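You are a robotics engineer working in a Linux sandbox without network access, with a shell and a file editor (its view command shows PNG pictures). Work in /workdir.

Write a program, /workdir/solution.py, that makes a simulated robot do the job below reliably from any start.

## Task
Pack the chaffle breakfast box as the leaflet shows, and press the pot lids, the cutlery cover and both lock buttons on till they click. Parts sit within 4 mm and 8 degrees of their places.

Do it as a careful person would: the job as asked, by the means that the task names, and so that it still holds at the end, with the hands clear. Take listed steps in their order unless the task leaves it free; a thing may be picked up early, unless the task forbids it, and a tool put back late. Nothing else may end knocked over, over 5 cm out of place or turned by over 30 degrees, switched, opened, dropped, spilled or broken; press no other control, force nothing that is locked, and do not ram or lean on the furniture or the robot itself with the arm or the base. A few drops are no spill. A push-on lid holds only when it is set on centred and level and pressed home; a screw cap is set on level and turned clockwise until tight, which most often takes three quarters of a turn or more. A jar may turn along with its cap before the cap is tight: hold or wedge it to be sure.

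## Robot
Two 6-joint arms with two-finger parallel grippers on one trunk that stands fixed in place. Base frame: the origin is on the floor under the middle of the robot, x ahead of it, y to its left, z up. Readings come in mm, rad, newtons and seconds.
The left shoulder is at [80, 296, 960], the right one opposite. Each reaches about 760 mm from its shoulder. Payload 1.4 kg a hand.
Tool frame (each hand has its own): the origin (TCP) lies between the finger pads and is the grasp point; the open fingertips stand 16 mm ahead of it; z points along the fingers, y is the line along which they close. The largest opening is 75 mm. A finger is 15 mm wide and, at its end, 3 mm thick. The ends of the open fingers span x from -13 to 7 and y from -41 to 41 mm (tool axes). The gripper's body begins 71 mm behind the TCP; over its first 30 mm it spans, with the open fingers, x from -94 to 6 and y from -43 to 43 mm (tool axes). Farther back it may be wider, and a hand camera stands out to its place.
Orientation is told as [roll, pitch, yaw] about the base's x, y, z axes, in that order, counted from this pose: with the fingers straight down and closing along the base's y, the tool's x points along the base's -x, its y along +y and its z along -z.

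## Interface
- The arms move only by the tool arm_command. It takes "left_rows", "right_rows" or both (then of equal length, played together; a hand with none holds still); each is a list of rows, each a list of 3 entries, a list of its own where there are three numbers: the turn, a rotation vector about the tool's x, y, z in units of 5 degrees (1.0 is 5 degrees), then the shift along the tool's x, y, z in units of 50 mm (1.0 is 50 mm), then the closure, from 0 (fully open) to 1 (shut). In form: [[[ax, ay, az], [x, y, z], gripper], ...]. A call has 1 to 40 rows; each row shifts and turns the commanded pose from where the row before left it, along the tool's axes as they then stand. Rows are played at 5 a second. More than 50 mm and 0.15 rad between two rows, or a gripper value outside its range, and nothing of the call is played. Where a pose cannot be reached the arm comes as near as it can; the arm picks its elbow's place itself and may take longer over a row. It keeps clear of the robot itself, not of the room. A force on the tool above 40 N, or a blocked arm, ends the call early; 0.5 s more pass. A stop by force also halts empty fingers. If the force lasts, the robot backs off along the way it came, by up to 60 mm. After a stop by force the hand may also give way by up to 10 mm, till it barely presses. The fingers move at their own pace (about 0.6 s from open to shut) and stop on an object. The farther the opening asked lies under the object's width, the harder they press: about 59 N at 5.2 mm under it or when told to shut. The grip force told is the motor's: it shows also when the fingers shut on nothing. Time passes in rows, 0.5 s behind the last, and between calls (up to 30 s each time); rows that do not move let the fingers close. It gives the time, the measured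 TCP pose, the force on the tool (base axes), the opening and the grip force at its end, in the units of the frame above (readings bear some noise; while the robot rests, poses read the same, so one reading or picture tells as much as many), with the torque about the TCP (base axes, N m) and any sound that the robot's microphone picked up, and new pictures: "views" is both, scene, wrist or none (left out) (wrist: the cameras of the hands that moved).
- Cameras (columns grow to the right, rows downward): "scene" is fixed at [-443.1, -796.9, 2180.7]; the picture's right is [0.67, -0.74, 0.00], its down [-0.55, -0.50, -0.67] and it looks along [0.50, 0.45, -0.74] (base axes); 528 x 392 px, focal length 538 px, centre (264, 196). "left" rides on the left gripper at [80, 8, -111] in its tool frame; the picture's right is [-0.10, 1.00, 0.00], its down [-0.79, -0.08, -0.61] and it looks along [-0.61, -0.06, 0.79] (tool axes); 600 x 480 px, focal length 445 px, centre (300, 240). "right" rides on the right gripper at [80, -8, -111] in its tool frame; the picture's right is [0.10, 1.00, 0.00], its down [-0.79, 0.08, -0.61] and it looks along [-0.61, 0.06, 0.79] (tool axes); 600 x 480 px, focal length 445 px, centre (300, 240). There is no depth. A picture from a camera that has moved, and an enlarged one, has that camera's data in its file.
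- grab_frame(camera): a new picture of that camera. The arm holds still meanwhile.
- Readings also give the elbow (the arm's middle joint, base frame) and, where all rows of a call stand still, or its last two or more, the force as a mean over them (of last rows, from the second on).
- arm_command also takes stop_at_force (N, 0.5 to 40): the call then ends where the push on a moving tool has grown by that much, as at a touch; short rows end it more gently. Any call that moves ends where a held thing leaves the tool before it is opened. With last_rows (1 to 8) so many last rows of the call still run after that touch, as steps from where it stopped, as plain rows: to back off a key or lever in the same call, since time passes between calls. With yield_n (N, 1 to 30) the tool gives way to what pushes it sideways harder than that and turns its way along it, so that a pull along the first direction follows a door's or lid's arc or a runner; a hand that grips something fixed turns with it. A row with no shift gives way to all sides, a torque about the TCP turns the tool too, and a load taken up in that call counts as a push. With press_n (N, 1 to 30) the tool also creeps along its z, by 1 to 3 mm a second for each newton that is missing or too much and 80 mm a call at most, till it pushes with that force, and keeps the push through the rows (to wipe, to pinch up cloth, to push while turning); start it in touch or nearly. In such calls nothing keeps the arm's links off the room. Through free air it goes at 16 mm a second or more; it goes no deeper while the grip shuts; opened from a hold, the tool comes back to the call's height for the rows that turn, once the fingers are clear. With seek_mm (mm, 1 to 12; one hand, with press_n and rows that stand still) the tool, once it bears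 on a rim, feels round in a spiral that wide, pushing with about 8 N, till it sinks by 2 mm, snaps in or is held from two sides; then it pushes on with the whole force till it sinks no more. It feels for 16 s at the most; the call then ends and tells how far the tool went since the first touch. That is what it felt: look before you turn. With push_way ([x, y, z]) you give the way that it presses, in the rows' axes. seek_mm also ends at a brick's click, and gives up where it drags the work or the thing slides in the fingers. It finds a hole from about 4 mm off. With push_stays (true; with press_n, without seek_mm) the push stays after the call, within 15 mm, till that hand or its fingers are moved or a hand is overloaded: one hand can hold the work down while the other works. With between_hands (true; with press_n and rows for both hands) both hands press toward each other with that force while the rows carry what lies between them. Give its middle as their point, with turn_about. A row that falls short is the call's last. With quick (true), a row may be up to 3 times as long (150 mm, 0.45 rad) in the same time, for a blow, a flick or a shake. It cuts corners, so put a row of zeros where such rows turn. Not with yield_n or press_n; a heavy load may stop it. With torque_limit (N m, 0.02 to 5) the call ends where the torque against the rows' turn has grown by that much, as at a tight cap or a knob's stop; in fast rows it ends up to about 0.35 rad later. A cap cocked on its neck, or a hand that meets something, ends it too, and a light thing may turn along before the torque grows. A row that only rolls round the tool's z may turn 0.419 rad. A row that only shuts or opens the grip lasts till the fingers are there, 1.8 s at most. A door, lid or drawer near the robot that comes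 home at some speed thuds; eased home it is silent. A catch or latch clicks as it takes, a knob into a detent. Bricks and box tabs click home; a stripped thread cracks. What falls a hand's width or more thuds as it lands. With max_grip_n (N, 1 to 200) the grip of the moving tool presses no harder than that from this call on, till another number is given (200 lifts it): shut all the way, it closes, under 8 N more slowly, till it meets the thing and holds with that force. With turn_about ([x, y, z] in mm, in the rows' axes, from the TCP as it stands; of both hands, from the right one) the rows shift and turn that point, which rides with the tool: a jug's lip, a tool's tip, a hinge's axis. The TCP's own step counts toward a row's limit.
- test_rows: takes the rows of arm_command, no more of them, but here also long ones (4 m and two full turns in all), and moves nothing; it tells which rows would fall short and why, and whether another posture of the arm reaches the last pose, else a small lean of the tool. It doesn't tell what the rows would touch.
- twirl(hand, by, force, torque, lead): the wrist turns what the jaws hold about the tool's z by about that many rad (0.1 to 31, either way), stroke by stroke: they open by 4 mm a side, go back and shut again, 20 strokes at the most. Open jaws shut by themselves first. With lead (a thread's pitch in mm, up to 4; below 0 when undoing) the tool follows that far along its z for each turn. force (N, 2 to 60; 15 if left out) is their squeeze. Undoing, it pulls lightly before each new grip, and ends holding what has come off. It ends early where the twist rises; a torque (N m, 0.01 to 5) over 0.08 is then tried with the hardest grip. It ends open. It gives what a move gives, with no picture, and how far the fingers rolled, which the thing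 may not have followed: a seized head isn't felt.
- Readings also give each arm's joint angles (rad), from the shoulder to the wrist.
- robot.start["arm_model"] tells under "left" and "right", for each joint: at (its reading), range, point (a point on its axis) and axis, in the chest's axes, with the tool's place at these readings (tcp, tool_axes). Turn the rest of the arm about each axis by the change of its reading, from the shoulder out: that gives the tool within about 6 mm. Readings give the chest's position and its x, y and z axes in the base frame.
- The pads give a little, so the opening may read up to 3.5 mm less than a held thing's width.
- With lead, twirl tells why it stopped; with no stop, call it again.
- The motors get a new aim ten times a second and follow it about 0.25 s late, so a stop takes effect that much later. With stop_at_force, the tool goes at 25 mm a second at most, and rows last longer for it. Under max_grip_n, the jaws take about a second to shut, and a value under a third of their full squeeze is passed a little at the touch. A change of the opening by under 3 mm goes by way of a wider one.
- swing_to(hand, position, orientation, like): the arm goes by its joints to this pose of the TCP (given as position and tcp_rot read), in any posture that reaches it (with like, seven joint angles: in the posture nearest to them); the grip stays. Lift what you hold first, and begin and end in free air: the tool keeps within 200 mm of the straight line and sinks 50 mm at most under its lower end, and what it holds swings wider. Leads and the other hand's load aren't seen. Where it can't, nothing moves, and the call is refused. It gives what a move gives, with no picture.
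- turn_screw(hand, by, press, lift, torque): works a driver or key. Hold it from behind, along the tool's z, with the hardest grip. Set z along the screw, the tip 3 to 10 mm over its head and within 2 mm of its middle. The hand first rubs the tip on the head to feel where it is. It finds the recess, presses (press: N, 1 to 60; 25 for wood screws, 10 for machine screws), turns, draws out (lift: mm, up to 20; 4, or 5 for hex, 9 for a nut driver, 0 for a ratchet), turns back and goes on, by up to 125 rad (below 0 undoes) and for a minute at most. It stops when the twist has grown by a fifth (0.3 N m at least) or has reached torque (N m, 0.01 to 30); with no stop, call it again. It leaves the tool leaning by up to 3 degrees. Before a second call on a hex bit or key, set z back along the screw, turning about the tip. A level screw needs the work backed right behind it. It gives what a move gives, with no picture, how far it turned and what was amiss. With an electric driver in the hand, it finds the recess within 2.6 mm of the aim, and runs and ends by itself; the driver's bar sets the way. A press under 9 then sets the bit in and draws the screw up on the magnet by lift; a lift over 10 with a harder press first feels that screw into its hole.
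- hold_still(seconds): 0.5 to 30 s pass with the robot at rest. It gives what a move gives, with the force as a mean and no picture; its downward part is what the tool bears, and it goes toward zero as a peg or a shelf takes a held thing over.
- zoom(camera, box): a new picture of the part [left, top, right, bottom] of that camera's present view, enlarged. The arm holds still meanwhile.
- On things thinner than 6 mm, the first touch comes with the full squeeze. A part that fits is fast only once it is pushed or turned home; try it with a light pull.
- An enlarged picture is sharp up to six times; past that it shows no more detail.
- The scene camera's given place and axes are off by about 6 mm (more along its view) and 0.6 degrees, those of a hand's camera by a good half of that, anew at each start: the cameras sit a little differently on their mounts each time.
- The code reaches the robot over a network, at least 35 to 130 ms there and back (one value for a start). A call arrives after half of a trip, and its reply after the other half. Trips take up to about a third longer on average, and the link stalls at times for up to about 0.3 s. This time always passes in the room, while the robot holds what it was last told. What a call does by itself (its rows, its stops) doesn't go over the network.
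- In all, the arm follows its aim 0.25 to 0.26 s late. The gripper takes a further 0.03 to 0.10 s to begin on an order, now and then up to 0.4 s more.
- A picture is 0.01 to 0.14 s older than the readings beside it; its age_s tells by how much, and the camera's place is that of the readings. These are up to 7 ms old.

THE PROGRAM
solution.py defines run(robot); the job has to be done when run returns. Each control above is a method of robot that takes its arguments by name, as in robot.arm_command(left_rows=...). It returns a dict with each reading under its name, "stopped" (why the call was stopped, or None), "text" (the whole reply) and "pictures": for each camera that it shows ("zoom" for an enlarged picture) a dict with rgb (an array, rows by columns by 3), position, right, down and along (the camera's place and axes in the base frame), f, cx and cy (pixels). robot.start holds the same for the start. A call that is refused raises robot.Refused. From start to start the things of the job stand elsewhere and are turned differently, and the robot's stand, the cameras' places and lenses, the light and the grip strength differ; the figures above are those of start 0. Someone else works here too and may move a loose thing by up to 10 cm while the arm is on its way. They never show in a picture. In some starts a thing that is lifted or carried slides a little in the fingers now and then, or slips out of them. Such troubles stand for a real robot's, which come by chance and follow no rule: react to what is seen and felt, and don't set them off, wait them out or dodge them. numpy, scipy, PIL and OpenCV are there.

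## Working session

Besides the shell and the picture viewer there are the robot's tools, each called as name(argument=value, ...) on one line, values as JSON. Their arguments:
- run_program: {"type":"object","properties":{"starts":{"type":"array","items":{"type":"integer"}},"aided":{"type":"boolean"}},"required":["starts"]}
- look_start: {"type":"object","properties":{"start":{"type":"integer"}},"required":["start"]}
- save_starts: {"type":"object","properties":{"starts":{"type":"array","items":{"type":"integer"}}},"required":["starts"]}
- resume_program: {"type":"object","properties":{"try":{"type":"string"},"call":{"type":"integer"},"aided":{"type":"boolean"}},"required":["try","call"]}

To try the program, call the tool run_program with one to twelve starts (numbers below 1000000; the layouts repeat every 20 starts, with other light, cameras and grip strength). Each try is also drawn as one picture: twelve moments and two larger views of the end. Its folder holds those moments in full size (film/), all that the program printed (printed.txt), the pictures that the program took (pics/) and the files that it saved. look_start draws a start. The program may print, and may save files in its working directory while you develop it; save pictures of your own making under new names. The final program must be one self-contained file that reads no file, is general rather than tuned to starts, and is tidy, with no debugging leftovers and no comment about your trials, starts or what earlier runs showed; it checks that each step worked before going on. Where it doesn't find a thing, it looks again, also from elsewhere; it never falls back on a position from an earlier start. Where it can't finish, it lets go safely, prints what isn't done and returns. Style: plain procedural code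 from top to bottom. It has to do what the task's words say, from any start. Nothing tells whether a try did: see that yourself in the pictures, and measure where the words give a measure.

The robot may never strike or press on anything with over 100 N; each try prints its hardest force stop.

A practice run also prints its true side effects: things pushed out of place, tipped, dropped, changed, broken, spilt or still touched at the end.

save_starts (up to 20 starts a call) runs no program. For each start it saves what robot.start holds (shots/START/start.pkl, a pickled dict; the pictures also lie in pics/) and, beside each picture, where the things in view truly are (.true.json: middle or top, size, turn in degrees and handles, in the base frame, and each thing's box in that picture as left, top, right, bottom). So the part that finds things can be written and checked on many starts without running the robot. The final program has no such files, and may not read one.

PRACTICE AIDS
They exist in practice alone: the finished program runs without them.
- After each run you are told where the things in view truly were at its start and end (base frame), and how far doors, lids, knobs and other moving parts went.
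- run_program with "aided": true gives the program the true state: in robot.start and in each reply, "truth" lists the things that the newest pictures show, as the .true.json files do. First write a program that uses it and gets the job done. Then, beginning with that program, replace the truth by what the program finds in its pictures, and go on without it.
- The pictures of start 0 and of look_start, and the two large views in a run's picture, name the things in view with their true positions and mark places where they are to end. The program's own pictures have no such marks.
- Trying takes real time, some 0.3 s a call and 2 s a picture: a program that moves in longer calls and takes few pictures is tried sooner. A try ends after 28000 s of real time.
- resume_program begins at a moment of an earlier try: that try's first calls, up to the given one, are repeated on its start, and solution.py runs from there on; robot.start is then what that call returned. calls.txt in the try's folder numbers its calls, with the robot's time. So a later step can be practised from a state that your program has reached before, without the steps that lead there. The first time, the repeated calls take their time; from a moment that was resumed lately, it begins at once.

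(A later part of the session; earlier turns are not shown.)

```bash
cd /workdir; cat src/c_arm.py src/d_space.py
```

```text
# ---------------------------------------------------------------- the arms

SIDE = {'left': 1, 'right': -1}
OTHER = {'left': 'right', 'right': 'left'}
LOW = np.array([-2.583, -1.536, 0.42, -1.536, 0.25, -2.059])
HIGH = np.array([3.019, 2.059, 3.054, 1.536, 2.89, 2.059])
STICTION = np.array([0.12, 0.4, 0.3, 0.3, 0.25, 0.2]) * DEG
BACKLASH = np.array([0.12, 0.05, 0.05, 0.05, 0.05, 0.05]) * DEG
STIFFNESS = np.array([80, 80, 80, 30, 10, 10]) * 1e3
FULL_OPENING = 75.
FINGERTIP = 16.
FINGER = np.array([[16, -6, 5, 2.5], [-10, -30, 5.5, 6.5], [-20, -39, 6, 10], [-52, -68, 6, 23.5],
                   [-71, -94, 6, 24]])       # z, least x, greatest x, thickness
ARMS = {}
WORLD = {}


def shoulder(hand):
    return ARMS[hand]['base'][:3, 3]


def set_errors(hand, errors):
    """Takes over an arm's errors; 'skew' leads from the frame of its readings to the true one."""
    nominal = shift(60, 300 * SIDE[hand], 960)
    base = nominal @ screw([*errors[30:], 0])
    ARMS[hand].update(errors=errors, base=base, skew=base @ inverse(nominal))


def links(hand, q):
    """The frames of the six joints and of the tool."""
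    s, q = SIDE[hand], np.moveaxis(np.asarray(q, float), -1, 0)
    steps = [ARMS[hand]['base'] @ about(2, -s * q[0]), shift(20) @ about(1, q[1]),
             shift(z=264) @ about(1, q[2] - np.pi / 2), shift(245, 0, 60) @ about(1, q[3] - np.pi / 2),
             shift(z=-74) @ about(0, s * (q[4] - np.pi / 2)), about(2, s * q[5]),
             shift(-44, 0, -166.3) @ about(1, np.pi)]
    return list(itertools.accumulate(steps, np.matmul))


def joint_screws(hand, frames):
    """How each joint moves the tool, as six columns of screws in the base frame."""
    s = SIDE[hand]
    axes = np.array([F[:3, k] * sign for F, k, sign in zip(frames, (2, 1, 1, 1, 0, 2), (-s, 1, 1, 1, s, s))])
    return np.c_[np.cross([F[:3, 3] for F in frames[:6]], axes), axes].T


def solve_joints(hand, tool):
    """The joint angles for a tool pose; not a number where it is out of reach."""
    s, tool = SIDE[hand], inverse(ARMS[hand]['base']) @ tool
    wrist = apply(tool, [[-44, 0, -166.3]])[..., 0, :]
    swing = np.arctan2(wrist[..., 1], wrist[..., 0])
    M = about(2, -swing) @ tool @ about(1, np.pi)
    pitch = np.arctan2(M[..., 0, 2], M[..., 2, 2])
    out, up = norm(wrist[..., :2]) - 20 + 74 * np.sin(pitch), wrist[..., 2] + 74 * np.cos(pitch)
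    upper, fore = 264, np.hypot(245, 60)
    with np.errstate(invalid='ignore'):
        bend = np.arccos((out ** 2 + up ** 2 - upper ** 2 - fore ** 2) / (2 * upper * fore))
    lift = np.arctan2(out, up) - np.arctan2(fore * np.sin(bend), upper + fore * np.cos(bend))
    elbow = bend + np.arctan2(60, 245)
    return np.stack([-s * swing, lift, elbow, pitch - lift - elbow + np.pi,
                     np.pi / 2 - s * np.arcsin(np.clip(M[..., 1, 2], -1, 1)),
                     s * np.arctan2(M[..., 1, 0], M[..., 1, 1])], -1)


def error_terms(hand, q, slack):
    """What a joint's true angle differs by from its reading: offset, sag, backlash, side of the load."""
    F = links(hand, q)
    p = [M[:3, 3] for M in F]
    centres = np.array([p[0], (p[1] + p[2]) / 2, (p[2] + p[3]) / 2, 0.3 * p[3] + 0.7 * p[4], p[4],
                        apply(F[6], [[-44, 0, -90]])[0]])
    force = np.outer([0, 1.47, 0.98, 0.47, 0.4, 0.55], [0, 0, -9.81e-3])
    load = np.cumsum(np.c_[force, np.cross(centres, force)][::-1], 0)[::-1]
    torque = (load * joint_screws(hand, F).T).sum(1)
    return np.hstack([np.diag(v) for v in (np.ones(6), torque, slack, np.tanh(torque / 0.05))])


def true_joints(hand, q=None):
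    arm = ARMS[hand]
    q = arm['q'] if q is None else q
    return q + error_terms(hand, q, arm['slack']) @ arm['errors'][6:30]


def read_joints(hand, true):
    """What the joints read when they truly stand at these angles."""
    return true + (true - ARMS[hand]['errors'][6:12]) - true_joints(hand, true - ARMS[hand]['errors'][6:12])


def tool_pose(hand):
    return links(hand, true_joints(hand))[6]


def joint_room(hand, q):
    """How far true joint angles are from the nearest limit; below zero where they cannot be had."""
    read = q - ARMS[hand]['errors'][6:12]
    room = np.minimum(read - LOW, HIGH - read).min(-1)
    return np.nan_to_num(np.minimum(room, q[..., 2] - LOW[2]), nan=-1.)


def nominal_mount(hand):
    s = SIDE[hand]
    along = unit(np.array([-0.6064, -0.0591 * s, 0.793]))
    down = unit(np.cross(along, [-0.097 * s, 0.9953, 0]))
    M = shift(80.4, 7.8 * s, -111)
    M[:3, :3] = np.c_[np.cross(down, along), down, along]
    return M


def mount(hand):
    return nominal_mount(hand) @ screw(ARMS[hand]['errors'][:6])


def finger_corners(side, rows):
    return np.array([(x, side * y, z) for z, x0, x1, thick in rows for x in (x0, x1) for y in (0, thick)])


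FINGER_SOLIDS = {s: [solid(finger_corners(s, rows), 1.5) for rows in (FINGER[:3], FINGER[2:])] for s in (1, -1)}
BODY = [block(-94, 6, -62, 62, -101, -62), block(-74, -14, -30, 30, -200, -101)]
CAMERA = [block(74, 102, -22, 22, -134, -106), block(-14, 76, -6, 6, -130, -112)]
BODY_SOLIDS = [solid(corners, 4) for corners in BODY]
CAMERA_SOLIDS = [solid(corners, 4) for corners in CAMERA]
LINK_SOLIDS = {1: solid(block(-35, 35, -35, 35, -30, 294)), 2: solid(block(-30, 275, -35, 35, -20, 90)),
               3: solid(block(-35, 35, -35, 35, -100, 30))}


def arm_solids(hand, frames, opening, camera=True):
    parts = BODY_SOLIDS + (CAMERA_SOLIDS if camera else [])
    for s in (1, -1):
        parts = parts + moved(shift(y=s * opening / 2), FINGER_SOLIDS[s])
    return moved(frames[6], parts) + [moved(frames[k], [body])[0] for k, body in LINK_SOLIDS.items() if camera]


def read(reply):
    """Takes over the readings of a reply."""
    for hand, arm in ARMS.items():
        if hand + '_position' in reply:
            M = shift(*reply[hand + '_position'])
            M[:3, :3] = Rotation.from_euler('xyz', reply[hand + '_tcp_rot']).as_matrix()
            q = solve_joints(hand, arm['skew'] @ M @ about(1, np.pi))
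            if not q[2] > 0.6:
                q = np.delete(reply[hand + '_joint angles'], 2)
            arm['slack'] = np.clip(arm['slack'] + (q - arm.get('q', q)) / BACKLASH, -1, 1)
            arm.update(q=q, opening=reply[hand + '_opening'], force=np.array(reply[hand + '_wrist_force']))
    return reply


def resync(hand):
    """Sets the commanded pose to the one that is read, so that it is known again."""
    arm, robot = ARMS[hand], WORLD['robot']
    arm['aim'] = arm['q'].copy()
    M = inverse(arm['skew']) @ links(hand, arm['aim'])[6] @ about(1, np.pi)
    try:
        read(robot.swing_to(hand=hand, position=M[:3, 3].tolist(),
                            orientation=Rotation.from_matrix(M[:3, :3]).as_euler('xyz').tolist()))
    except robot.Refused:
        pass


def send(hand, path=(), rest=0, **options):
    """Plays commanded joint angles, one set a row, and then some rows at rest."""
    arm = ARMS[hand]
    path = [arm['aim']] + list(path)
    path = np.array(path + [path[-1]] * rest)
    tools = links(hand, path)[6]
    steps = unscrew(inverse(tools[:-1]) @ tools[1:])
    rows = [[(v[3:] / (5 * DEG)).round(6).tolist(), (v[:3] / 50).round(6).tolist(), arm['closure']] for v in steps]
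    for first in range(0, len(rows), 40):
        reply = read(WORLD['robot'].arm_command(**{hand + '_rows': rows[first:first + 40]}, **options))
        arm['aim'] = path[min(first + 40, len(rows))]
        WORLD['heard'] += reply['text'].lower().count('click')
        if reply['stopped'] or 'out of reach' in reply['text']:
            resync(hand)
            raise Setback(f'the {hand} arm stopped: {reply["stopped"] or "out of reach"}')
    return reply


def in_rows(hand, corners, pace):
    """Cuts a path through joint angles into rows, at a share of the greatest speed."""
    dense = np.vstack([np.linspace(a, b, 25)[1:] for a, b in zip(corners, corners[1:])])
    dense = np.vstack([corners[0], dense])
    tools = links(hand, dense)[6]
    steps = unscrew(inverse(tools[:-1]) @ tools[1:])
    cost = np.max([norm(steps[:, :3]) / 48, norm(steps[:, 3:]) / 0.143, abs(np.diff(dense, axis=0)).max(1) / 0.25], 0)
    done = np.r_[0, np.cumsum(cost + 1e-9)] / pace
    marks = np.linspace(0, done[-1], int(done[-1]) + 2)[1:]
    return np.array([np.interp(marks, done, column) for column in dense.T]).T


def grip(hand, opening, force=200):
    ARMS[hand]['closure'] = float(np.clip(1 - opening / FULL_OPENING, 0, 1))
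    send(hand, rest=1, max_grip_n=force)


def straight(hand, start, goal, pieces=6):
    """True joint angles along the straight way between two tool poses."""
    step = unscrew(inverse(start) @ goal)
    return solve_joints(hand, start @ screw(np.linspace(0, 1, pieces + 1)[:, None] * step))


def slide(hand, goal, speed=60., rest=0):
    """Moves the tool straight to a pose (speed in mm/s), with each joint led by its friction."""
    arm = ARMS[hand]
    way = straight(hand, tool_pose(hand), goal)
    if joint_room(hand, way[1:]).min() < -0.03:
        raise Setback(f'the {hand} arm cannot go straight there')
    way = way + np.linspace(arm['q'] - way[0], read_joints(hand, way[-1]) - way[-1], len(way))
    rows = in_rows(hand, way, min(speed / 240, 0.8))
    lead = STICTION * np.tanh(np.diff(rows, axis=0, prepend=way[:1]) / (0.15 * DEG))
    rows = np.clip(rows + lead + arm['sag'], LOW - [0, 0, 0.06, 0, 0, 0], HIGH)
    send(hand, np.vstack([in_rows(hand, [arm['aim'], rows[0]], 1.), rows[1:]]), rest)
    return lead[-1]


def settle(hand, goal, tolerance=0.7, tries=5, speed=60., point=(0, 0, 0)):
    """Slides to a pose and repeats it until a point that rides with the tool reads there."""
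    arm = ARMS[hand]
    for _ in range(tries):
        lead = slide(hand, goal, speed)
        arm['sag'] = np.clip(0.6 * arm['sag'] + 0.4 * (arm['aim'] - lead - arm['q']), -0.6 * DEG, 0.6 * DEG)
        miss = (apply(tool_pose(hand), [point]) - apply(goal, [point]))[0]
        if norm(miss * [1, 1, 0.6]) < tolerance:
            break
    return miss


# ---------------------------------------------------------------- free space

TABLE = 740.
ORIGIN = np.array([100., -1000.])
MAP_SIZE = (900, 1800)
MARGINS = (1, 2, 4, 7, 12)
PARTS = []


def cells(points):
    ij = (points[..., :2] - ORIGIN).astype(np.int32)
    return np.clip(ij[..., 0], 0, MAP_SIZE[0] - 1), np.clip(ij[..., 1], 0, MAP_SIZE[1] - 1)


def stamp(heights, solids):
    """Raises a height map to the tops of solids."""
    for planes, corners in solids:
        i, j = cells(np.array([corners.min(0) - 10, corners.max(0) + 10]))
        x, y = np.ogrid[i[0]:i[1] + 1, j[0]:j[1] + 1]
        a, b, c, d = planes.T[:, :, None, None].astype(np.float32)
        c = np.where(abs(c) < 1e-4, np.float32(1e-4), c)
        z = -(a * (x + ORIGIN[0] + 0.5).astype(np.float32) + (b * (y + ORIGIN[1] + 0.5) + d).astype(np.float32)) / c
        up = c[:, 0, 0] > 0
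        top = z[up].min(0)
        window = heights[i[0]:i[1] + 1, j[0]:j[1] + 1]
        np.maximum(window, np.where(top > z[~up].max(0), top, 0), out=window)


def standing(without=()):
    return [p for p in PARTS if p['pose'] is not None and not p['hand'] and not any(p is w for w in without)]


def relief(without=(), extra=()):
    """Height maps of all that stands on the table, one for each margin that may be kept from it."""
    things = np.zeros(MAP_SIZE, np.float32)
    for part in standing(without):
        stamp(things, moved(part['pose'], KINDS[part['kind']]['solids']))
    stamp(things, extra)
    return [cv2.dilate(np.maximum(things + 0.5 * m, WORLD['fixtures']), np.ones((2 * m + 1, 2 * m + 1), np.uint8))
            for m in MARGINS]


def finger_cloud(side):
    points = []
    for z in np.r_[16:-8:-2, -8:-72:-4]:
        x0, x1, thick = (np.interp(-z, -FINGER[:, 0], FINGER[:, k]) for k in (1, 2, 3))
        xs = np.linspace(x0, x1, int((x1 - x0) / (4 if z > -8 else 12)) + 2)
        points += [(x, side * y, z) for x in xs for y in (0, thick)]
        points += [(x, side * y, z) for x in (x0, x1) for y in np.arange(4, thick - 2, 4)]
    return np.array(points)


def block_cloud(corners, spacing):
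    low, high = corners.min(0), corners.max(0)
    points = np.array(list(itertools.product(*(np.linspace(a, b, int((b - a) / spacing) + 2) for a, b in zip(low, high)))))
    return points[((points == low) | (points == high)).any(1)]


FINGER_CLOUDS = {s: finger_cloud(s) for s in (1, -1)}
BODY_CLOUD = np.vstack([block_cloud(corners, 20) for corners in BODY + CAMERA])


def fingers(opening):
    return np.vstack([FINGER_CLOUDS[s] + [0, s * opening / 2, 0] for s in (1, -1)])


def above(points, heights):
    return (points[..., 2] - heights[cells(points)]).min(-1)


def clearance(tools, opening, maps):
    """For each tool pose, how many of the margins the hand keeps; 0 where it collides."""
    level = np.zeros(len(tools), int)
    for first in range(0, len(tools), 300):
        some = np.arange(first, min(first + 300, len(tools)))
        some = some[above(apply(tools[some], BODY_CLOUD), maps[3]) > 5]
        points = apply(tools[some], fingers(opening))
        for heights in maps:
            free = above(points, heights) > 0
            some, points = some[free], points[free]
            level[some] += 1
    return level


ARM_BALLS = np.array([(1, 0, 0, z, 45) for z in (0, 90, 180, 264)] + [(2, x, 0, 55, 42) for x in (60, 120, 185, 245)]
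                     + [(4, 0, 0, 0, 42), (6, -44, 0, -125, 36), (6, -44, 30, -78, 52), (6, -44, -30, -78, 52),
                        (6, -22, 25, -30, 36), (6, -22, -25, -30, 36), (6, 0, 25, 0, 22), (6, 0, -25, 0, 22),
                        (6, 86, 0, -120, 26), (6, 35, 0, -120, 26)], float)


def balls(hand, q):
    F = links(hand, q)
    return np.stack([apply(F[int(b[0])], [b[1:4]])[..., 0, :] for b in ARM_BALLS], -2)


def body_gap(hand, q):
    """How far the hand is from where it would meet its own upper arm, the arms' plate or the trunk."""
    centres = balls(hand, q)[..., 8:, :]
    along = apply(inverse(links(hand, q)[1]), centres)
    gaps = [norm(along - np.clip(along, 0, [0, 0, 264])) - 50,
            norm(np.maximum(centres[..., ::2] - [150, 890], 0)) - 8,
            norm(np.maximum(abs(centres[..., :2]) - [90, 130], 0))]
    return (np.min(gaps, 0) - ARM_BALLS[8:, 4]).min(-1)


def carried(hand):
    """The corners of the part in the hand, in the tool frame."""
    part = ARMS[hand]['part']
    return apply(part['grasp'], KINDS[part['kind']]['cloud']) if part else np.zeros((0, 3))


def arm_gap(hand, q, other_q=None):
    """The distance between the arms, with what they hold, for each set of joint angles."""
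    clouds = []
    for h, angles in ((hand, q), (OTHER[hand], true_joints(OTHER[hand]) if other_q is None else other_q)):
        load = carried(h)
        load = load[::len(load) // 24 + 1]
        clouds.append((np.concatenate([balls(h, angles), apply(links(h, angles)[6], load)], -2),
                       np.r_[ARM_BALLS[:, 4], np.full(len(load), 15.)]))
    (a, ra), (b, rb) = clouds
    return (norm(a[..., :, None, :] - b[..., None, :, :]) - ra[:, None] - rb).min((-1, -2))


def headroom(hand, q, maps):
    """How far the arm and its load stay above the things on the table."""
    cloud = np.vstack([BODY_CLOUD[::3], fingers(ARMS[hand]['opening'])[::11], carried(hand)])
    wrist = balls(hand, q)[..., 6:9, :] - [0, 0, 40]
    return above(np.concatenate([apply(links(hand, q)[6], cloud), wrist], -2), maps[-1])


def raised(hand, q, height):
    """Joint angles with the tool lifted, and drawn back where it would be out of reach."""
    tool = links(hand, q)[6]
    inward = unit(shoulder(hand)[:2] - tool[:2, 3])
    for back in (0, 10, 25, 50, 90):
        new = solve_joints(hand, shift(*(inward * back), height) @ tool)
        new[3] = min(new[3], HIGH[3] - 0.02 + ARMS[hand]['errors'][9])
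        if joint_room(hand, new) > 0:
            return new
    return q


def home(hand):
    s = SIDE[hand]
    return solve_joints(hand, shift(290, 440 * s, 950) @ about(2, 0.55 * s) @ about(1, np.pi - 0.1))


def route(hand, goal, maps, level=False):
    """A way for the joints that passes over everything, or None."""
    start = true_joints(hand)

    def gaps(q):
        return np.array([headroom(hand, q, maps).min(), arm_gap(hand, q).min(), body_gap(hand, q).min()])
    least = np.minimum([10, 15, 0], gaps(np.array([start, goal])) - 1)
    ways = [[start, goal]]
    for height in (25, 55, 90, 140):
        a, b = raised(hand, start, height), raised(hand, goal, height)
        ways += [[start, b, goal], [start, a, goal], [start, a, b, goal]]
    ways += [[start, raised(hand, start, 70), home(hand), raised(hand, goal, 70), goal]]
    for way in ways:
        if level:
            tools = links(hand, way)[6]
            way = np.vstack([start] + [straight(hand, a, b)[1:] for a, b in zip(tools, tools[1:])])
            if joint_room(hand, way[1:]).min() < 0 or abs(np.diff(way, axis=0)).max() > 1:
                continue
        if (gaps(in_rows(hand, way, 0.3)) >= least).all():
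            return way
    return None


def travel(hand, goal, maps=None, pace=1., rest=0):
    """Brings an arm to true joint angles through free air; the other arm makes way if need be."""
    maps = maps or relief()
    part, other = ARMS[hand]['part'], OTHER[hand]
    level = bool(part) and KINDS[part['kind']].get('full', False)
    crowded = arm_gap(hand, goal) < 20 and not ARMS[other]['part']
    way = None if crowded else route(hand, goal, maps, level) or route(hand, goal, maps)
    if way is None and norm(true_joints(other) - home(other)) > 0.1 and norm(goal - home(hand)) > 0:
        travel(other, home(other), maps)
        way = route(hand, goal, maps, level) or route(hand, goal, maps)
    if way is None:
        raise Setback(f'no free way for the {hand} arm')
    way = [ARMS[hand]['aim']] + [read_joints(hand, q) + ARMS[hand]['sag'] for q in way[1:]]
    send(hand, in_rows(hand, np.clip(way, LOW - [0, 0, 0.06, 0, 0, 0], HIGH), 0.55 * pace if level else pace), rest)
```

```bash
cd /workdir; cat src/e_vision.py src/f_looking.py
```

```text
# ---------------------------------------------------------------- seeing

def colour_tables():
    a, b, light = np.meshgrid((np.arange(192) - 96) / 48, (np.arange(192) - 120) / 48, 3 + np.arange(16) / 6, indexing='ij')
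    hue, strength = (np.arctan2(-b, a) / DEG + 60) % 360 - 60, np.hypot(a, b)

    def within(v, low, high, soft):
        return np.clip(np.minimum(v - low, high - v) / soft + 0.5, 0, 1)
    return {name: (within(hue, h0, h1, 5) * within(np.log(strength + 0.05), np.log(max(s0 + 0.05, 1e-3)), np.log(s1 + 0.05), 0.2)
                   * within(light, l0, 9, 0.3)).astype(np.float32).ravel() for name, (h0, h1, s0, s1, l0) in COLOURS.items()}


COLOUR_TABLES = colour_tables()


def make_view(hand, picture):
    """A picture with its camera's pose, its colour codes and what of the robot stands in it."""
    arm = ARMS[hand]
    rgb = picture['rgb'].astype(np.float32)
    logs = np.log(cv2.GaussianBlur(rgb, (0, 0), 0.9) + 10)
    a, b, light = logs[..., 0] - logs[..., 1], logs[..., 2] - logs[..., 1], logs @ np.float32([0.33, 0.34, 0.33])
    cast, chroma = np.array([-0.1, 0.09]), np.stack([a, b], -1)[::4, ::4][abs(light[::4, ::4] - 4.8) < 0.4]
    for _ in range(6):
        table = chroma[norm(chroma - cast) < 0.07]
        cast = table.mean(0) if len(table) > 50 else cast
    if len(table) > 2000 and len(arm['casts']) < 25:
        arm['casts'].append(cast)
    cast = np.median(arm['casts'] or [cast], 0)
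    i, j, k = (np.clip(v + 0.5, 0, n - 1).astype(np.int32) for v, n in
               (((a - cast[0]) * 48 + 96, 192), ((b - cast[1]) * 48 + 120, 192), ((light - 3) * 6, 16)))
    view = dict(hand=hand, soft=cv2.GaussianBlur(np.sqrt(rgb + 4) * 512, (0, 0), 0.7).astype(np.int16), codes=(i * 192 + j) * 16 + k,
                f=picture['f'], centre=np.array([picture['cx'], picture['cy']]) - 0.5,
                states={h: (a['q'].copy(), a['slack'].copy(), a['opening']) for h, a in ARMS.items()})
    return pose_view(view)


def spread_at(pose, mm, degrees):
    """The covariance, in the base frame, of shifts and of turns about a pose's origin."""
    return adjoint(pose) @ np.linalg.inv(weights(mm, mm, mm, degrees, degrees, degrees)) @ adjoint(pose).T


def pose_view(view):
    """Sets a view's pose, and the robot in it, by the present calibration."""
    view['robot'] = []
    for hand, (q, slack, opening) in view['states'].items():
        frames = links(hand, q + error_terms(hand, q, slack) @ ARMS[hand]['errors'][6:30])
        view['robot'] += arm_solids(hand, frames, opening, hand != view['hand'])
        if hand == view['hand']:
            view['pose'] = frames[6] @ mount(hand)
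    view['slop'] = spread_at(view['pose'] @ shift(z=150), 0.7, 0.15)
    view['free'] = np.pad(1 - paint(view, view['robot']), 1)
    return view


def take(hand):
    return make_view(hand, read(WORLD['robot'].grab_frame(camera=hand))['pictures'][hand])


def colour_map(view, colour):
    return COLOUR_TABLES[colour][view['codes']]


def lookup(image, u):
    """The values of the pixels nearest to places in an image."""
    rows, columns = image.shape[:2]
    return image[np.clip(u[..., 1] + 0.5, 0, rows - 1).astype(int), np.clip(u[..., 0] + 0.5, 0, columns - 1).astype(int)]


def pixels(view, points):
    """Where points in the camera's frame appear."""
    return points[..., :2] / np.maximum(points[..., 2:], 1) * view['f'] + view['centre']


def paint(view, solids):
    """The mask of the pixels that solids cover."""
    mask = np.zeros(view['codes'].shape, np.uint8)
    back = inverse(view['pose'])
    for _, corners in solids:
        X = apply(back, corners)
        ahead, behind = X[X[:, 2] >= 20], X[X[:, 2] < 20]
        if len(ahead):
            t = (ahead[:, None, 2:] - 20) / (ahead[:, None, 2:] - behind[:, 2:])
            X = np.vstack([ahead, (ahead[:, None] + t * (behind - ahead[:, None])).reshape(-1, 3)])
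            cv2.fillConvexPoly(mask, cv2.convexHull(pixels(view, X).round().astype(np.int32)), 1)
    return mask


def solids_of(parts):
    return [s for p in parts for s in moved(p['pose'], KINDS[p['kind']]['solids'])]


def outline(view, pose, shape, blockers, spacing=5):
    """Visible points of a part's outlines: place on the part, normal in the picture, colour."""
    M = inverse(view['pose']) @ pose
    found = []
    for corners, colour in shape['outlines']:
        X = apply(M, corners)
        if X[:, 2].min() < 15:
            continue
        u = pixels(view, X)
        start = cv2.convexHull(u.astype(np.float32), returnPoints=False)[:, 0]
        end = np.roll(start, -1)
        side = u[end] - u[start]
        length = norm(side) + 1e-9
        done = np.r_[0, np.cumsum(length)]
        s = np.arange(spacing / 2, done[-1], spacing)
        k = np.searchsorted(done, s) - 1
        t, near, far = (s - done[k]) / length[k], X[start[k], 2], X[end[k], 2]
        t = t * near / (t * near + (1 - t) * far)
        found.append(np.c_[corners[start[k]] + t[:, None] * (corners[end[k]] - corners[start[k]]),
                           side[k, 1] / length[k], -side[k, 0] / length[k],
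                           np.full(len(s), list(COLOURS).index(colour) if colour else -1)])
    points = np.vstack(found + [np.zeros((0, 6))])
    X = apply(M, points[:, :3])
    half = np.array(view['codes'].shape[::-1]) / 2
    inside = (abs(pixels(view, X) - half) < half - 5).all(1)
    points, X, eye = points[inside], apply(view['pose'], X[inside]), view['pose'][:3, 3]
    return points[~hidden(X, eye, moved(pose, shape['solids']) + view['robot'] + blockers)]


def linearised(view, pose, points):
    """Where outline points appear, and how they move along their normals when the part moves."""
    M = inverse(view['pose']) @ pose
    X, n = apply(M, points[:, :3]), points[:, 3:5]
    g = (np.c_[n, -(X[:, :2] * n).sum(1) / X[:, 2]] * view['f'] / X[:, 2:]) @ M[:3, :3]
    return pixels(view, X), np.c_[g, np.cross(points[:, :3], g)]


def edges(view, u, points, reach):
    """The way from each point to the likeliest edge along its normal (px), and its weight."""
    n, t = points[:, 3:5], np.arange(-reach - 3, reach + 4)
    line = (u[:, None] + t[:, None] * n[:, None]).astype(np.float32)
    aside = (1.5 * n[:, None, ::-1] * [-1, 1]).astype(np.float32)
    profile = sum(cv2.remap(view['soft'], line + k * aside, None, cv2.INTER_LINEAR, borderMode=cv2.BORDER_REPLICATE)
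                  for k in (-1, 0, 1)) / np.float32(192)
    slope = norm(profile[:, 3:-1] - profile[:, 1:-3]) / 2
    g = slope[:, 1:-1]
    score = np.where((g >= slope[:, :-2]) & (g > slope[:, 2:]), np.minimum(g, 8 + 0.1 * g), 0)
    codes = lookup(view['codes'], line)
    belongs = np.ones(g.shape)
    for index in np.unique(points[points[:, 5] >= 0, 5]):
        these = points[:, 5] == index
        p = COLOUR_TABLES[list(COLOURS)[int(index)]][codes[these]]
        inner = np.max([p[:, :-6], p[:, 1:-5], p[:, 2:-4]], 0)
        belongs[these] = 0.1 + 0.9 * inner * (1 - 0.3 * (p[:, 5:-1] + p[:, 6:]))
    score = score * belongs * np.exp(-(t[3:-3] / reach) ** 2)
    k, i = score.argmax(1), np.arange(len(u))
    before, peak, after = slope[i, k], slope[i, k + 1], slope[i, k + 2]
    way = t[k + 3] + np.clip(0.5 * (before - after) / (before - 2 * peak + after - 1e-9), -0.5, 0.5)
    return way, np.clip((peak - 1) / 3, 0, 1) * (score[i, k] > 0) * np.minimum(1, 2.5 * belongs[i, k])


def track(shape, pose, views, prior, reaches=(8, 5, 3, 2, 2), blockers=(), centre=None):
    """Fits a part's outlines to the edges in the views. The prior holds it near the centre pose.

    Each view may be off by its own slop. Returns the pose, the information that the pictures give about it,
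    the share of the outline that lies on edges, and the number of points that were to be seen.
    """
    centre = pose if centre is None else centre
    apart = np.zeros((len(views), 6))
    for turn, reach in enumerate(reaches):
        if turn % 3 == 0:
            sets = [outline(view, pose @ screw(v), shape, list(blockers)) for view, v in zip(views, apart)]
        local, found = adjoint(inverse(pose)), []
        for k, (view, points) in enumerate(zip(views, sets)):
            if len(points) > 3:
                u, J = linearised(view, pose @ screw(apart[k]), points)
                found.append((k, J, *edges(view, u, points, reach), local @ view['slop'] @ local.T))
        if not found:
            return pose, np.zeros((6, 6)), 0., 0
        offset, before, step = unscrew(inverse(centre) @ pose), apart.copy(), np.zeros(6)
        for width in (0.7, 0.35, 0.25, 0.25):
            terms = []
            for k, J, way, weight, slop in found:
                w = weight / (1 + ((way - J @ (step + apart[k] - before[k])) / (reach * width)) ** 2) / (0.6 * reach) ** 2
                H = J.T @ (J * w[:, None])
                terms.append(np.linalg.solve(np.eye(6) + H @ slop, np.c_[H, J.T @ (w * way) + H @ before[k]]))
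            information, pull = np.sum(terms, 0)[:, :6], np.sum(terms, 0)[:, 6]
            step = np.linalg.solve(information + prior, pull - prior @ offset)
            for (k, *_, slop), term in zip(found, terms):
                apart[k] = slop @ (term[:, 6] - term[:, :6] @ step)
        pose = pose @ screw(step)
    fits = np.concatenate([weight * (abs(way - J @ (step + apart[k] - before[k])) < 1.2) for k, J, way, weight, _ in found])
    return pose, information, fits.mean(), len(fits)


COMPASS = np.float32([np.cos(np.arange(20) * np.pi / 10), np.sin(np.arange(20) * np.pi / 10)])


def overlap(view, maps, shape, poses):
    """How well a part at each pose fills a patch of its colour and ends where that ends."""
    colour, seen = maps
    X = apply(inverse(view['pose']) @ poses, shape['hull'])
    u = pixels(view, X).astype(np.float32)
    each = np.arange(len(u))[:, None]
    corners = u[each, (u @ COMPASS).argmax(1)]
    sides = np.roll(corners, -1, 1) - corners
    length = norm(sides) + 1e-6
    done = np.cumsum(length, 1)
    s = (np.arange(28, dtype=np.float32) + 0.5) / 28 * done[:, -1:]
    k = (done[:, None] < s[..., None]).sum(2)
    along = sides[each, k] / length[each, k, None]
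    rim = corners[each, k] + along * (s - done[each, k] + length[each, k])[..., None]
    middle, out = rim.mean(1, keepdims=True), along[..., ::-1] * np.float32([1, -1])
    total = 0.
    for scale, margin, gain in ((0.3, 0, 0.25), (0.65, 0, 0.35), (0.92, 0, 0.4), (1.03, 2.5, -0.35), (1.14, 4, -0.25)):
        p = middle + (rim - middle) * scale + out * margin + 1
        total = total + gain * (lookup(seen, p) * (lookup(colour, p) - (0.3 if gain > 0 else 0))).mean(1)
    return np.where(X[..., 2].min(1) > 30, total, 0)


def hunting_maps(view, shape, blockers=()):
    return np.pad(colour_map(view, shape['colour']), 1), view['free'] * np.pad(1 - paint(view, blockers), 1)


def hunt(shape, poses, views, maps, spread, rounds=6, keep=12):
    """Improves candidate poses by trial; the columns of spread are the moves that are tried."""
    scores = np.zeros(0)
    for turn in range(rounds + 1):
        scores = sum(overlap(view, m, shape, poses) for view, m in zip(views, maps))
        best = np.argsort(-scores)[:keep]
        if turn == rounds:
            return poses[best], scores[best]
        moves = RANDOM.normal(size=(len(best), 20, spread.shape[1])) @ spread.T * 0.65 ** turn
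        moves[:, 0] = 0
        poses = (poses[best, None] @ screw(moves.reshape(-1, 6)).reshape(len(best), 20, 4, 4)).reshape(-1, 4, 4)


def on_plane(view, u, z):
    """The points at height z that pixels show."""
    rays = np.c_[(np.reshape(u, (-1, 2)) - view['centre']) / view['f'], np.ones(np.size(u) // 2)] @ view['pose'][:3, :3].T
    eye = view['pose'][:3, 3]
    return eye + rays * ((z - eye[2]) / np.minimum(rays[:, 2], -0.05))[:, None]


# ---------------------------------------------------------------- calibrating on the box

# An arm's errors: its camera's mount, the four terms of error_terms for each joint, and the place of its base.
ERROR_SIGMAS = np.r_[2.5, 2.5, 5, DEG * np.array([0.3, 0.3, 0.3, 0.5, 0.5, 0.5, 2.4, 1.4, 2.6, 0.02, 0.03, 0.05, 0.15, 0.1, 0.05,
                                                  0.04, 0.03, 0.03, 0.03, 0.04, 0.04, 0.02, 0.02, 0.02, 0.12, 0.12, 0.05]), 9, 3, 3, 0.3 * DEG, 0.7 * DEG]
ERROR_MEANS = np.zeros(len(ERROR_SIGMAS))
ERROR_MEANS[[15, 18, 22, 23, 28]] = np.array([0.15, -0.1, -0.05, -0.05, 0.08]) * DEG
JOINT_NOISE = 0.05 * DEG
SIGHTINGS = []
SPOTS = []


def camera_model(hand, q, slack):
    """The camera's pose, and how it moves (base frame) with the arm's errors and with its joints."""
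    terms = error_terms(hand, q, slack)
    frames = links(hand, q + terms @ ARMS[hand]['errors'][6:30])
    camera, screws = frames[6] @ mount(hand), joint_screws(hand, frames)
    return camera, np.c_[adjoint(camera), screws @ terms, adjoint(ARMS[hand]['base'])[:, :5]], screws


def calibrate(rounds=3):
    """Fits both arms' errors, and the poses of things that stand flat on the table, to all sightings of them."""
    n = len(ERROR_SIGMAS)
    for _ in range(rounds):
        H = np.zeros((2 * n + 6 * len(SPOTS),) * 2)
        g = np.zeros(len(H))
        for k, arm in enumerate(ARMS.values()):
            H[k * n:k * n + n, k * n:k * n + n] = np.diag(ERROR_SIGMAS ** -2)
            g[k * n:k * n + n] = (ERROR_MEANS - arm['errors']) / ERROR_SIGMAS ** 2
        for k, spot in enumerate(SPOTS):
            at, flat = slice(2 * n + 6 * k, 2 * n + 6 * k + 6), weights(300, 300, 0.3, 0.05, 0.05, 90)
            H[at, at] = flat
            g[at] = flat @ unscrew(inverse(spot) @ shift(*spot[:2, 3], TABLE) @ about(2, heading(spot)))
        for hand, q, slack, things in SIGHTINGS:
            camera, by_errors, by_joints = camera_model(hand, q, slack)
            first, J = list(ARMS).index(hand) * n, np.zeros((6 * len(things), len(H)))
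            misses, spreads, local = [], [], np.vstack([adjoint(inverse(SPOTS[k])) for k, _, _ in things])
            J[:, first:first + n] = -local @ by_errors
            for i, (k, seen, spread) in enumerate(things):
                J[6 * i:6 * i + 6, 2 * n + 6 * k:2 * n + 6 * k + 6] = np.eye(6)
                misses.append(unscrew(inverse(SPOTS[k]) @ camera @ seen))
                loose = local[6 * i:6 * i + 6] @ by_joints * JOINT_NOISE
                spreads.append((spread + loose @ loose.T) * (misses[-1] @ np.linalg.solve(spread + loose @ loose.T, misses[-1]) / 20) + spread)
            loose = local @ by_joints * JOINT_NOISE
            WJ = np.linalg.solve(block_diag(*spreads) + loose @ loose.T, J)
            H, g = H + J.T @ WJ, g + WJ.T @ np.concatenate(misses)
        step = np.linalg.solve(H, g)
        for k, (hand, arm) in enumerate(ARMS.items()):
            set_errors(hand, arm['errors'] + step[k * n:k * n + n])
        SPOTS[:] = [spot @ screw(v) for spot, v in zip(SPOTS, step[2 * n:].reshape(-1, 6))]


def note_sightings(view, fits):
    """Keeps for the calibration what single fits in a view gave, by the number of the thing's spot."""
    floor = np.linalg.inv(weights(0.3, 0.3, 0.3, 0.1, 0.1, 0.05))
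    things = [(k, inverse(view['pose']) @ pose, 3 * np.linalg.inv(information + weights(30, 30, 30, 10, 10, 10)) + floor)
              for k, (pose, information, *_) in fits.items()]
    if things:
        SIGHTINGS.append((view['hand'], *view['states'][view['hand']][:2], things))


def alone(view):
    """The view as a frame of its own, without the doubt about its pose."""
    return [{**view, 'slop': np.zeros((6, 6))}]


def search_box(view, near=None, blockers=()):
    """Looks for the box in one view whose pose may be some degrees off; returns the best fit."""
    shape, view = KINDS['box'], alone(view)[0]
    maps = hunting_maps(view, shape)
    if near is None:
        rows, columns = np.nonzero(cv2.erode(maps[0] * maps[1], np.ones((9, 9)))[::4, ::4] > 0.5)
        if len(rows) < 30:
            return None
        k = RANDOM.integers(len(rows), size=2500)
        x, y, _ = on_plane(view, np.c_[columns[k], rows[k]] * 4., TABLE + 30).T
        poses = shift(x, y, TABLE) @ about(2, RANDOM.uniform(0, np.pi, len(k)))
    else:
        poses = near @ screw(RANDOM.normal(size=(500, 6)) * [22, 22, 5, 0.02, 0.02, 0.08])
    order = np.argsort(-overlap(view, maps, shape, poses))[:150]
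    poses, fits = poses[order], []
    for _ in range(5 if near is None else 2):
        if not len(poses):
            break
        alike = (norm(poses[:, :2, 3] - poses[0, :2, 3]) < 45) & (abs(np.sin(heading(poses) - heading(poses[0]))) < 0.4)
        pose = hunt(shape, poses[alike], [view], [maps], np.diag([12, 12, 8, 0.035, 0.035, 0.08]), keep=8)[0][0]
        poses = poses[~alike]
        coarse = {**shape, 'outlines': shape['outlines'][:1]}
        pose = track(coarse, pose, [view], weights(30, 30, 15, 3, 3, 8), (18, 14, 10, 8, 6, 4), blockers)[0]
        for flip in (0, np.pi) if near is None else (0,):
            fits.append(track(shape, pose @ about(2, flip), [view], weights(10, 10, 10, 2, 2, 3), (7, 5, 4, 3, 2, 2), blockers))
        if max(fit[2] * (fit[3] > 200) for fit in fits) > 0.65:
            break
    return max(fits, key=lambda fit: fit[2] * min(fit[3], 300))


# ---------------------------------------------------------------- choosing where to look from

FOCAL = 445.


def camera_choices(hand, targets, distances, maps, count=1500):
    """Joint angles from which the hand's camera has one of the targets in the free part of its picture."""
    targets = np.reshape(targets, (-1, 3))
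    targets = targets[RANDOM.integers(len(targets), size=count)]
    toward = np.arctan2(targets[:, 1] - 300 * SIDE[hand], targets[:, 0] - 60)
    yaw, lean, roll, column, row, distance = RANDOM.uniform([-1, -0.35, -1.7, 230, 80, distances[0]],
                                                            [1, 0.9, 1.7, 370, 190, distances[1]], (count, 6)).T
    tools = about(2, toward + yaw) @ about(1, -lean) @ about(2, roll) @ about(1, np.pi)
    spot = apply(mount(hand), unit(np.c_[column - 300, row - 240, np.full(count, FOCAL)]) * distance[:, None])
    tools[:, :3, 3] = targets - (tools[:, :3, :3] @ spot[..., None])[..., 0]
    q = solve_joints(hand, tools)
    q = q[(joint_room(hand, q) > 0.06) & (q[:, 2] > 0.7) & (tools[:, 0, 3] > 190)]
    return q[(headroom(hand, q, maps) > 22) & (body_gap(hand, q) > 5)]


def planned_view(hand, q):
    """The view that the camera would have, without a picture."""
    frames = links(hand, q)
    return dict(hand=hand, pose=frames[6] @ mount(hand), f=FOCAL, centre=np.array([299.5, 239.5]), codes=np.empty((480, 600), bool),
                robot=arm_solids(hand, frames, ARMS[hand]['opening'], False))


def in_sight(hand, q, points):
    """Which points lie in the picture beside the fingers, and the rays to them, for each set of joint angles."""
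    view = planned_view(hand, home(hand))
    free = np.pad(cv2.erode(1 - paint(view, view['robot']), np.ones((15, 15)))[8:-8, 8:-8], 8)
    cameras = links(hand, q)[6] @ mount(hand)
    u = np.clip(pixels(view, apply(inverse(cameras), points)), 0, [599, 479]).astype(int)
    return free[u[..., 1], u[..., 0]] > 0, points - cameras[:, None, :3, 3]


def effort(hand, q):
    return abs(q - true_joints(hand)).max(-1)


def look_from(hand, choices, maps):
    """A picture from the first of the choices that the arm can get to."""
    for q in choices[:6]:
        try:
            travel(hand, q, maps, rest=1)
            return take(hand)
        except Setback:
            pass
    raise Setback(f'the {hand} camera has no place to look from')


def note_box(view, fit, elsewhere):
    if elsewhere:
        SPOTS.append(fit[0])
    note_sightings(view, {len(SPOTS) - 1: fit})
    calibrate()
    WORLD['box']['pose'] = SPOTS[-1]


def find_box():
    """Looks over the table with either hand until the box is seen."""
    maps = relief()
    for y in (-50, -300, 200, -50, -450, 350) * 3:
        hand = 'left' if y + RANDOM.uniform(-150, 150) > 0 else 'right'
        q = camera_choices(hand, (520, y, TABLE), (400, 520), maps)
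        around = block(440, 640, y - 200, y + 200, TABLE, TABLE + 60)
        seen, rays = in_sight(hand, q, np.vstack([around, (around + around.mean(0)) / 2]))
        view = look_from(hand, q[np.argsort(-seen.mean(1) + unit(rays)[..., 2].mean(1))], maps)
        fit = search_box(view)
        if fit and fit[2] > 0.58 and fit[3] > 300:
            return note_box(view, fit, True)
    raise Setback('the box is not to be seen')


def calibrate_arm(hand, wanted=9):
    """Sights the box from postures that differ as much as may be."""
    maps, box, done = relief(), WORLD['box'], [home(hand)]
    for _ in range(2 * wanted):
        if sum(s[0] == hand for s in SIGHTINGS) >= wanted:
            return
        corners = apply(box['pose'], KINDS['box']['hull'])
        q = camera_choices(hand, corners.mean(0), (270, 560), maps, 2500)
        seen, rays = in_sight(hand, q, corners)
        sight = seen.mean(1) * (unit(rays)[..., 2].mean(1) < -0.5)
        q = q[sight >= min(0.85, np.sort(sight)[-20:][0])]
        novelty = norm((q[:, None] - done) * [1.5, 1, 0.7, 1, 1.3, 0.8]).min(1)
        view = look_from(hand, q[np.argsort(0.25 * effort(hand, q) - novelty)], maps)
        done.append(true_joints(hand))
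        fit = track(KINDS['box'], box['pose'], alone(view), weights(10, 10, 10, 2, 2, 2), (12, 8, 6, 4, 3, 2, 2))
        if fit[2] < 0.58:
            fit = search_box(view, box['pose'])
        if fit[2] < 0.55:
            fit = search_box(view) or fit
        if fit[2] > 0.55 and fit[3] > 200:
            note_box(view, fit, norm(fit[0][:3, 3] - box['pose'][:3, 3]) > (15 if sum(s[0] == hand for s in SIGHTINGS) > 3 else 70))


def survey(low, high, times=2):
    """Pictures that show each spot of a stretch of the table so many times."""
    maps, views = relief(), []
    x, y = np.meshgrid(np.arange(low[0], high[0], 30), np.arange(low[1], high[1], 30))
    spots = np.c_[x.ravel(), y.ravel(), np.full(x.size, TABLE + 15)]
    need = np.full(len(spots), float(times))
    for hand in SIDE:
        own = spots[:, 1] * SIDE[hand] > -150
        q = camera_choices(hand, spots[own], (330, 500), maps, 2500) if own.any() else []
        if not len(q):
            continue
        seen, rays = in_sight(hand, q, spots)
        seen = seen * np.clip((620 - norm(rays)) / 120, 0, 1) * np.clip((-unit(rays)[..., 2] - 0.42) / 0.2, 0, 1)
        share = np.where((spots[:, 1] * SIDE[hand] > -40) | (hand == 'right'), 1, 0.1)
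        while len(views) < 24:
            gain = np.minimum(seen, need) @ share
            if gain.max() < min(22, 0.12 * len(spots)):
                break
            views.append(look_from(hand, q[np.argsort(-gain / (1 + 0.15 * effort(hand, q)))], maps))
            alike = norm(q - true_joints(hand))
            need = np.maximum(need - seen[alike.argmin()], 0)
            seen[alike < 0.5] = 0
    return views


def begin(robot):
    """Sets up what is known before anything has been seen, and brings both arms home."""
    for known in (ARMS, WORLD, PARTS, SIGHTINGS, SPOTS):
        known.clear()
    for hand in SIDE:
        ARMS[hand] = dict(slack=np.zeros(6), casts=[], sag=np.zeros(6), closure=0., part=None)
        set_errors(hand, ERROR_MEANS.copy())
    x = ORIGIN[0] + np.arange(MAP_SIZE[0], dtype=np.float32)
    unknown = np.tile(TABLE + np.clip(100 + 2 * (x[:, None] - 620), 100, 300), MAP_SIZE[1])
    WORLD.update(robot=robot, heard=0, box=dict(kind='box', pose=None, hand=None), fixtures=unknown.astype(np.float32))
    PARTS.append(WORLD['box'])
    read(robot.start)
    for hand in SIDE:
        resync(hand)
    for hand in SIDE:
        travel(hand, home(hand))
```

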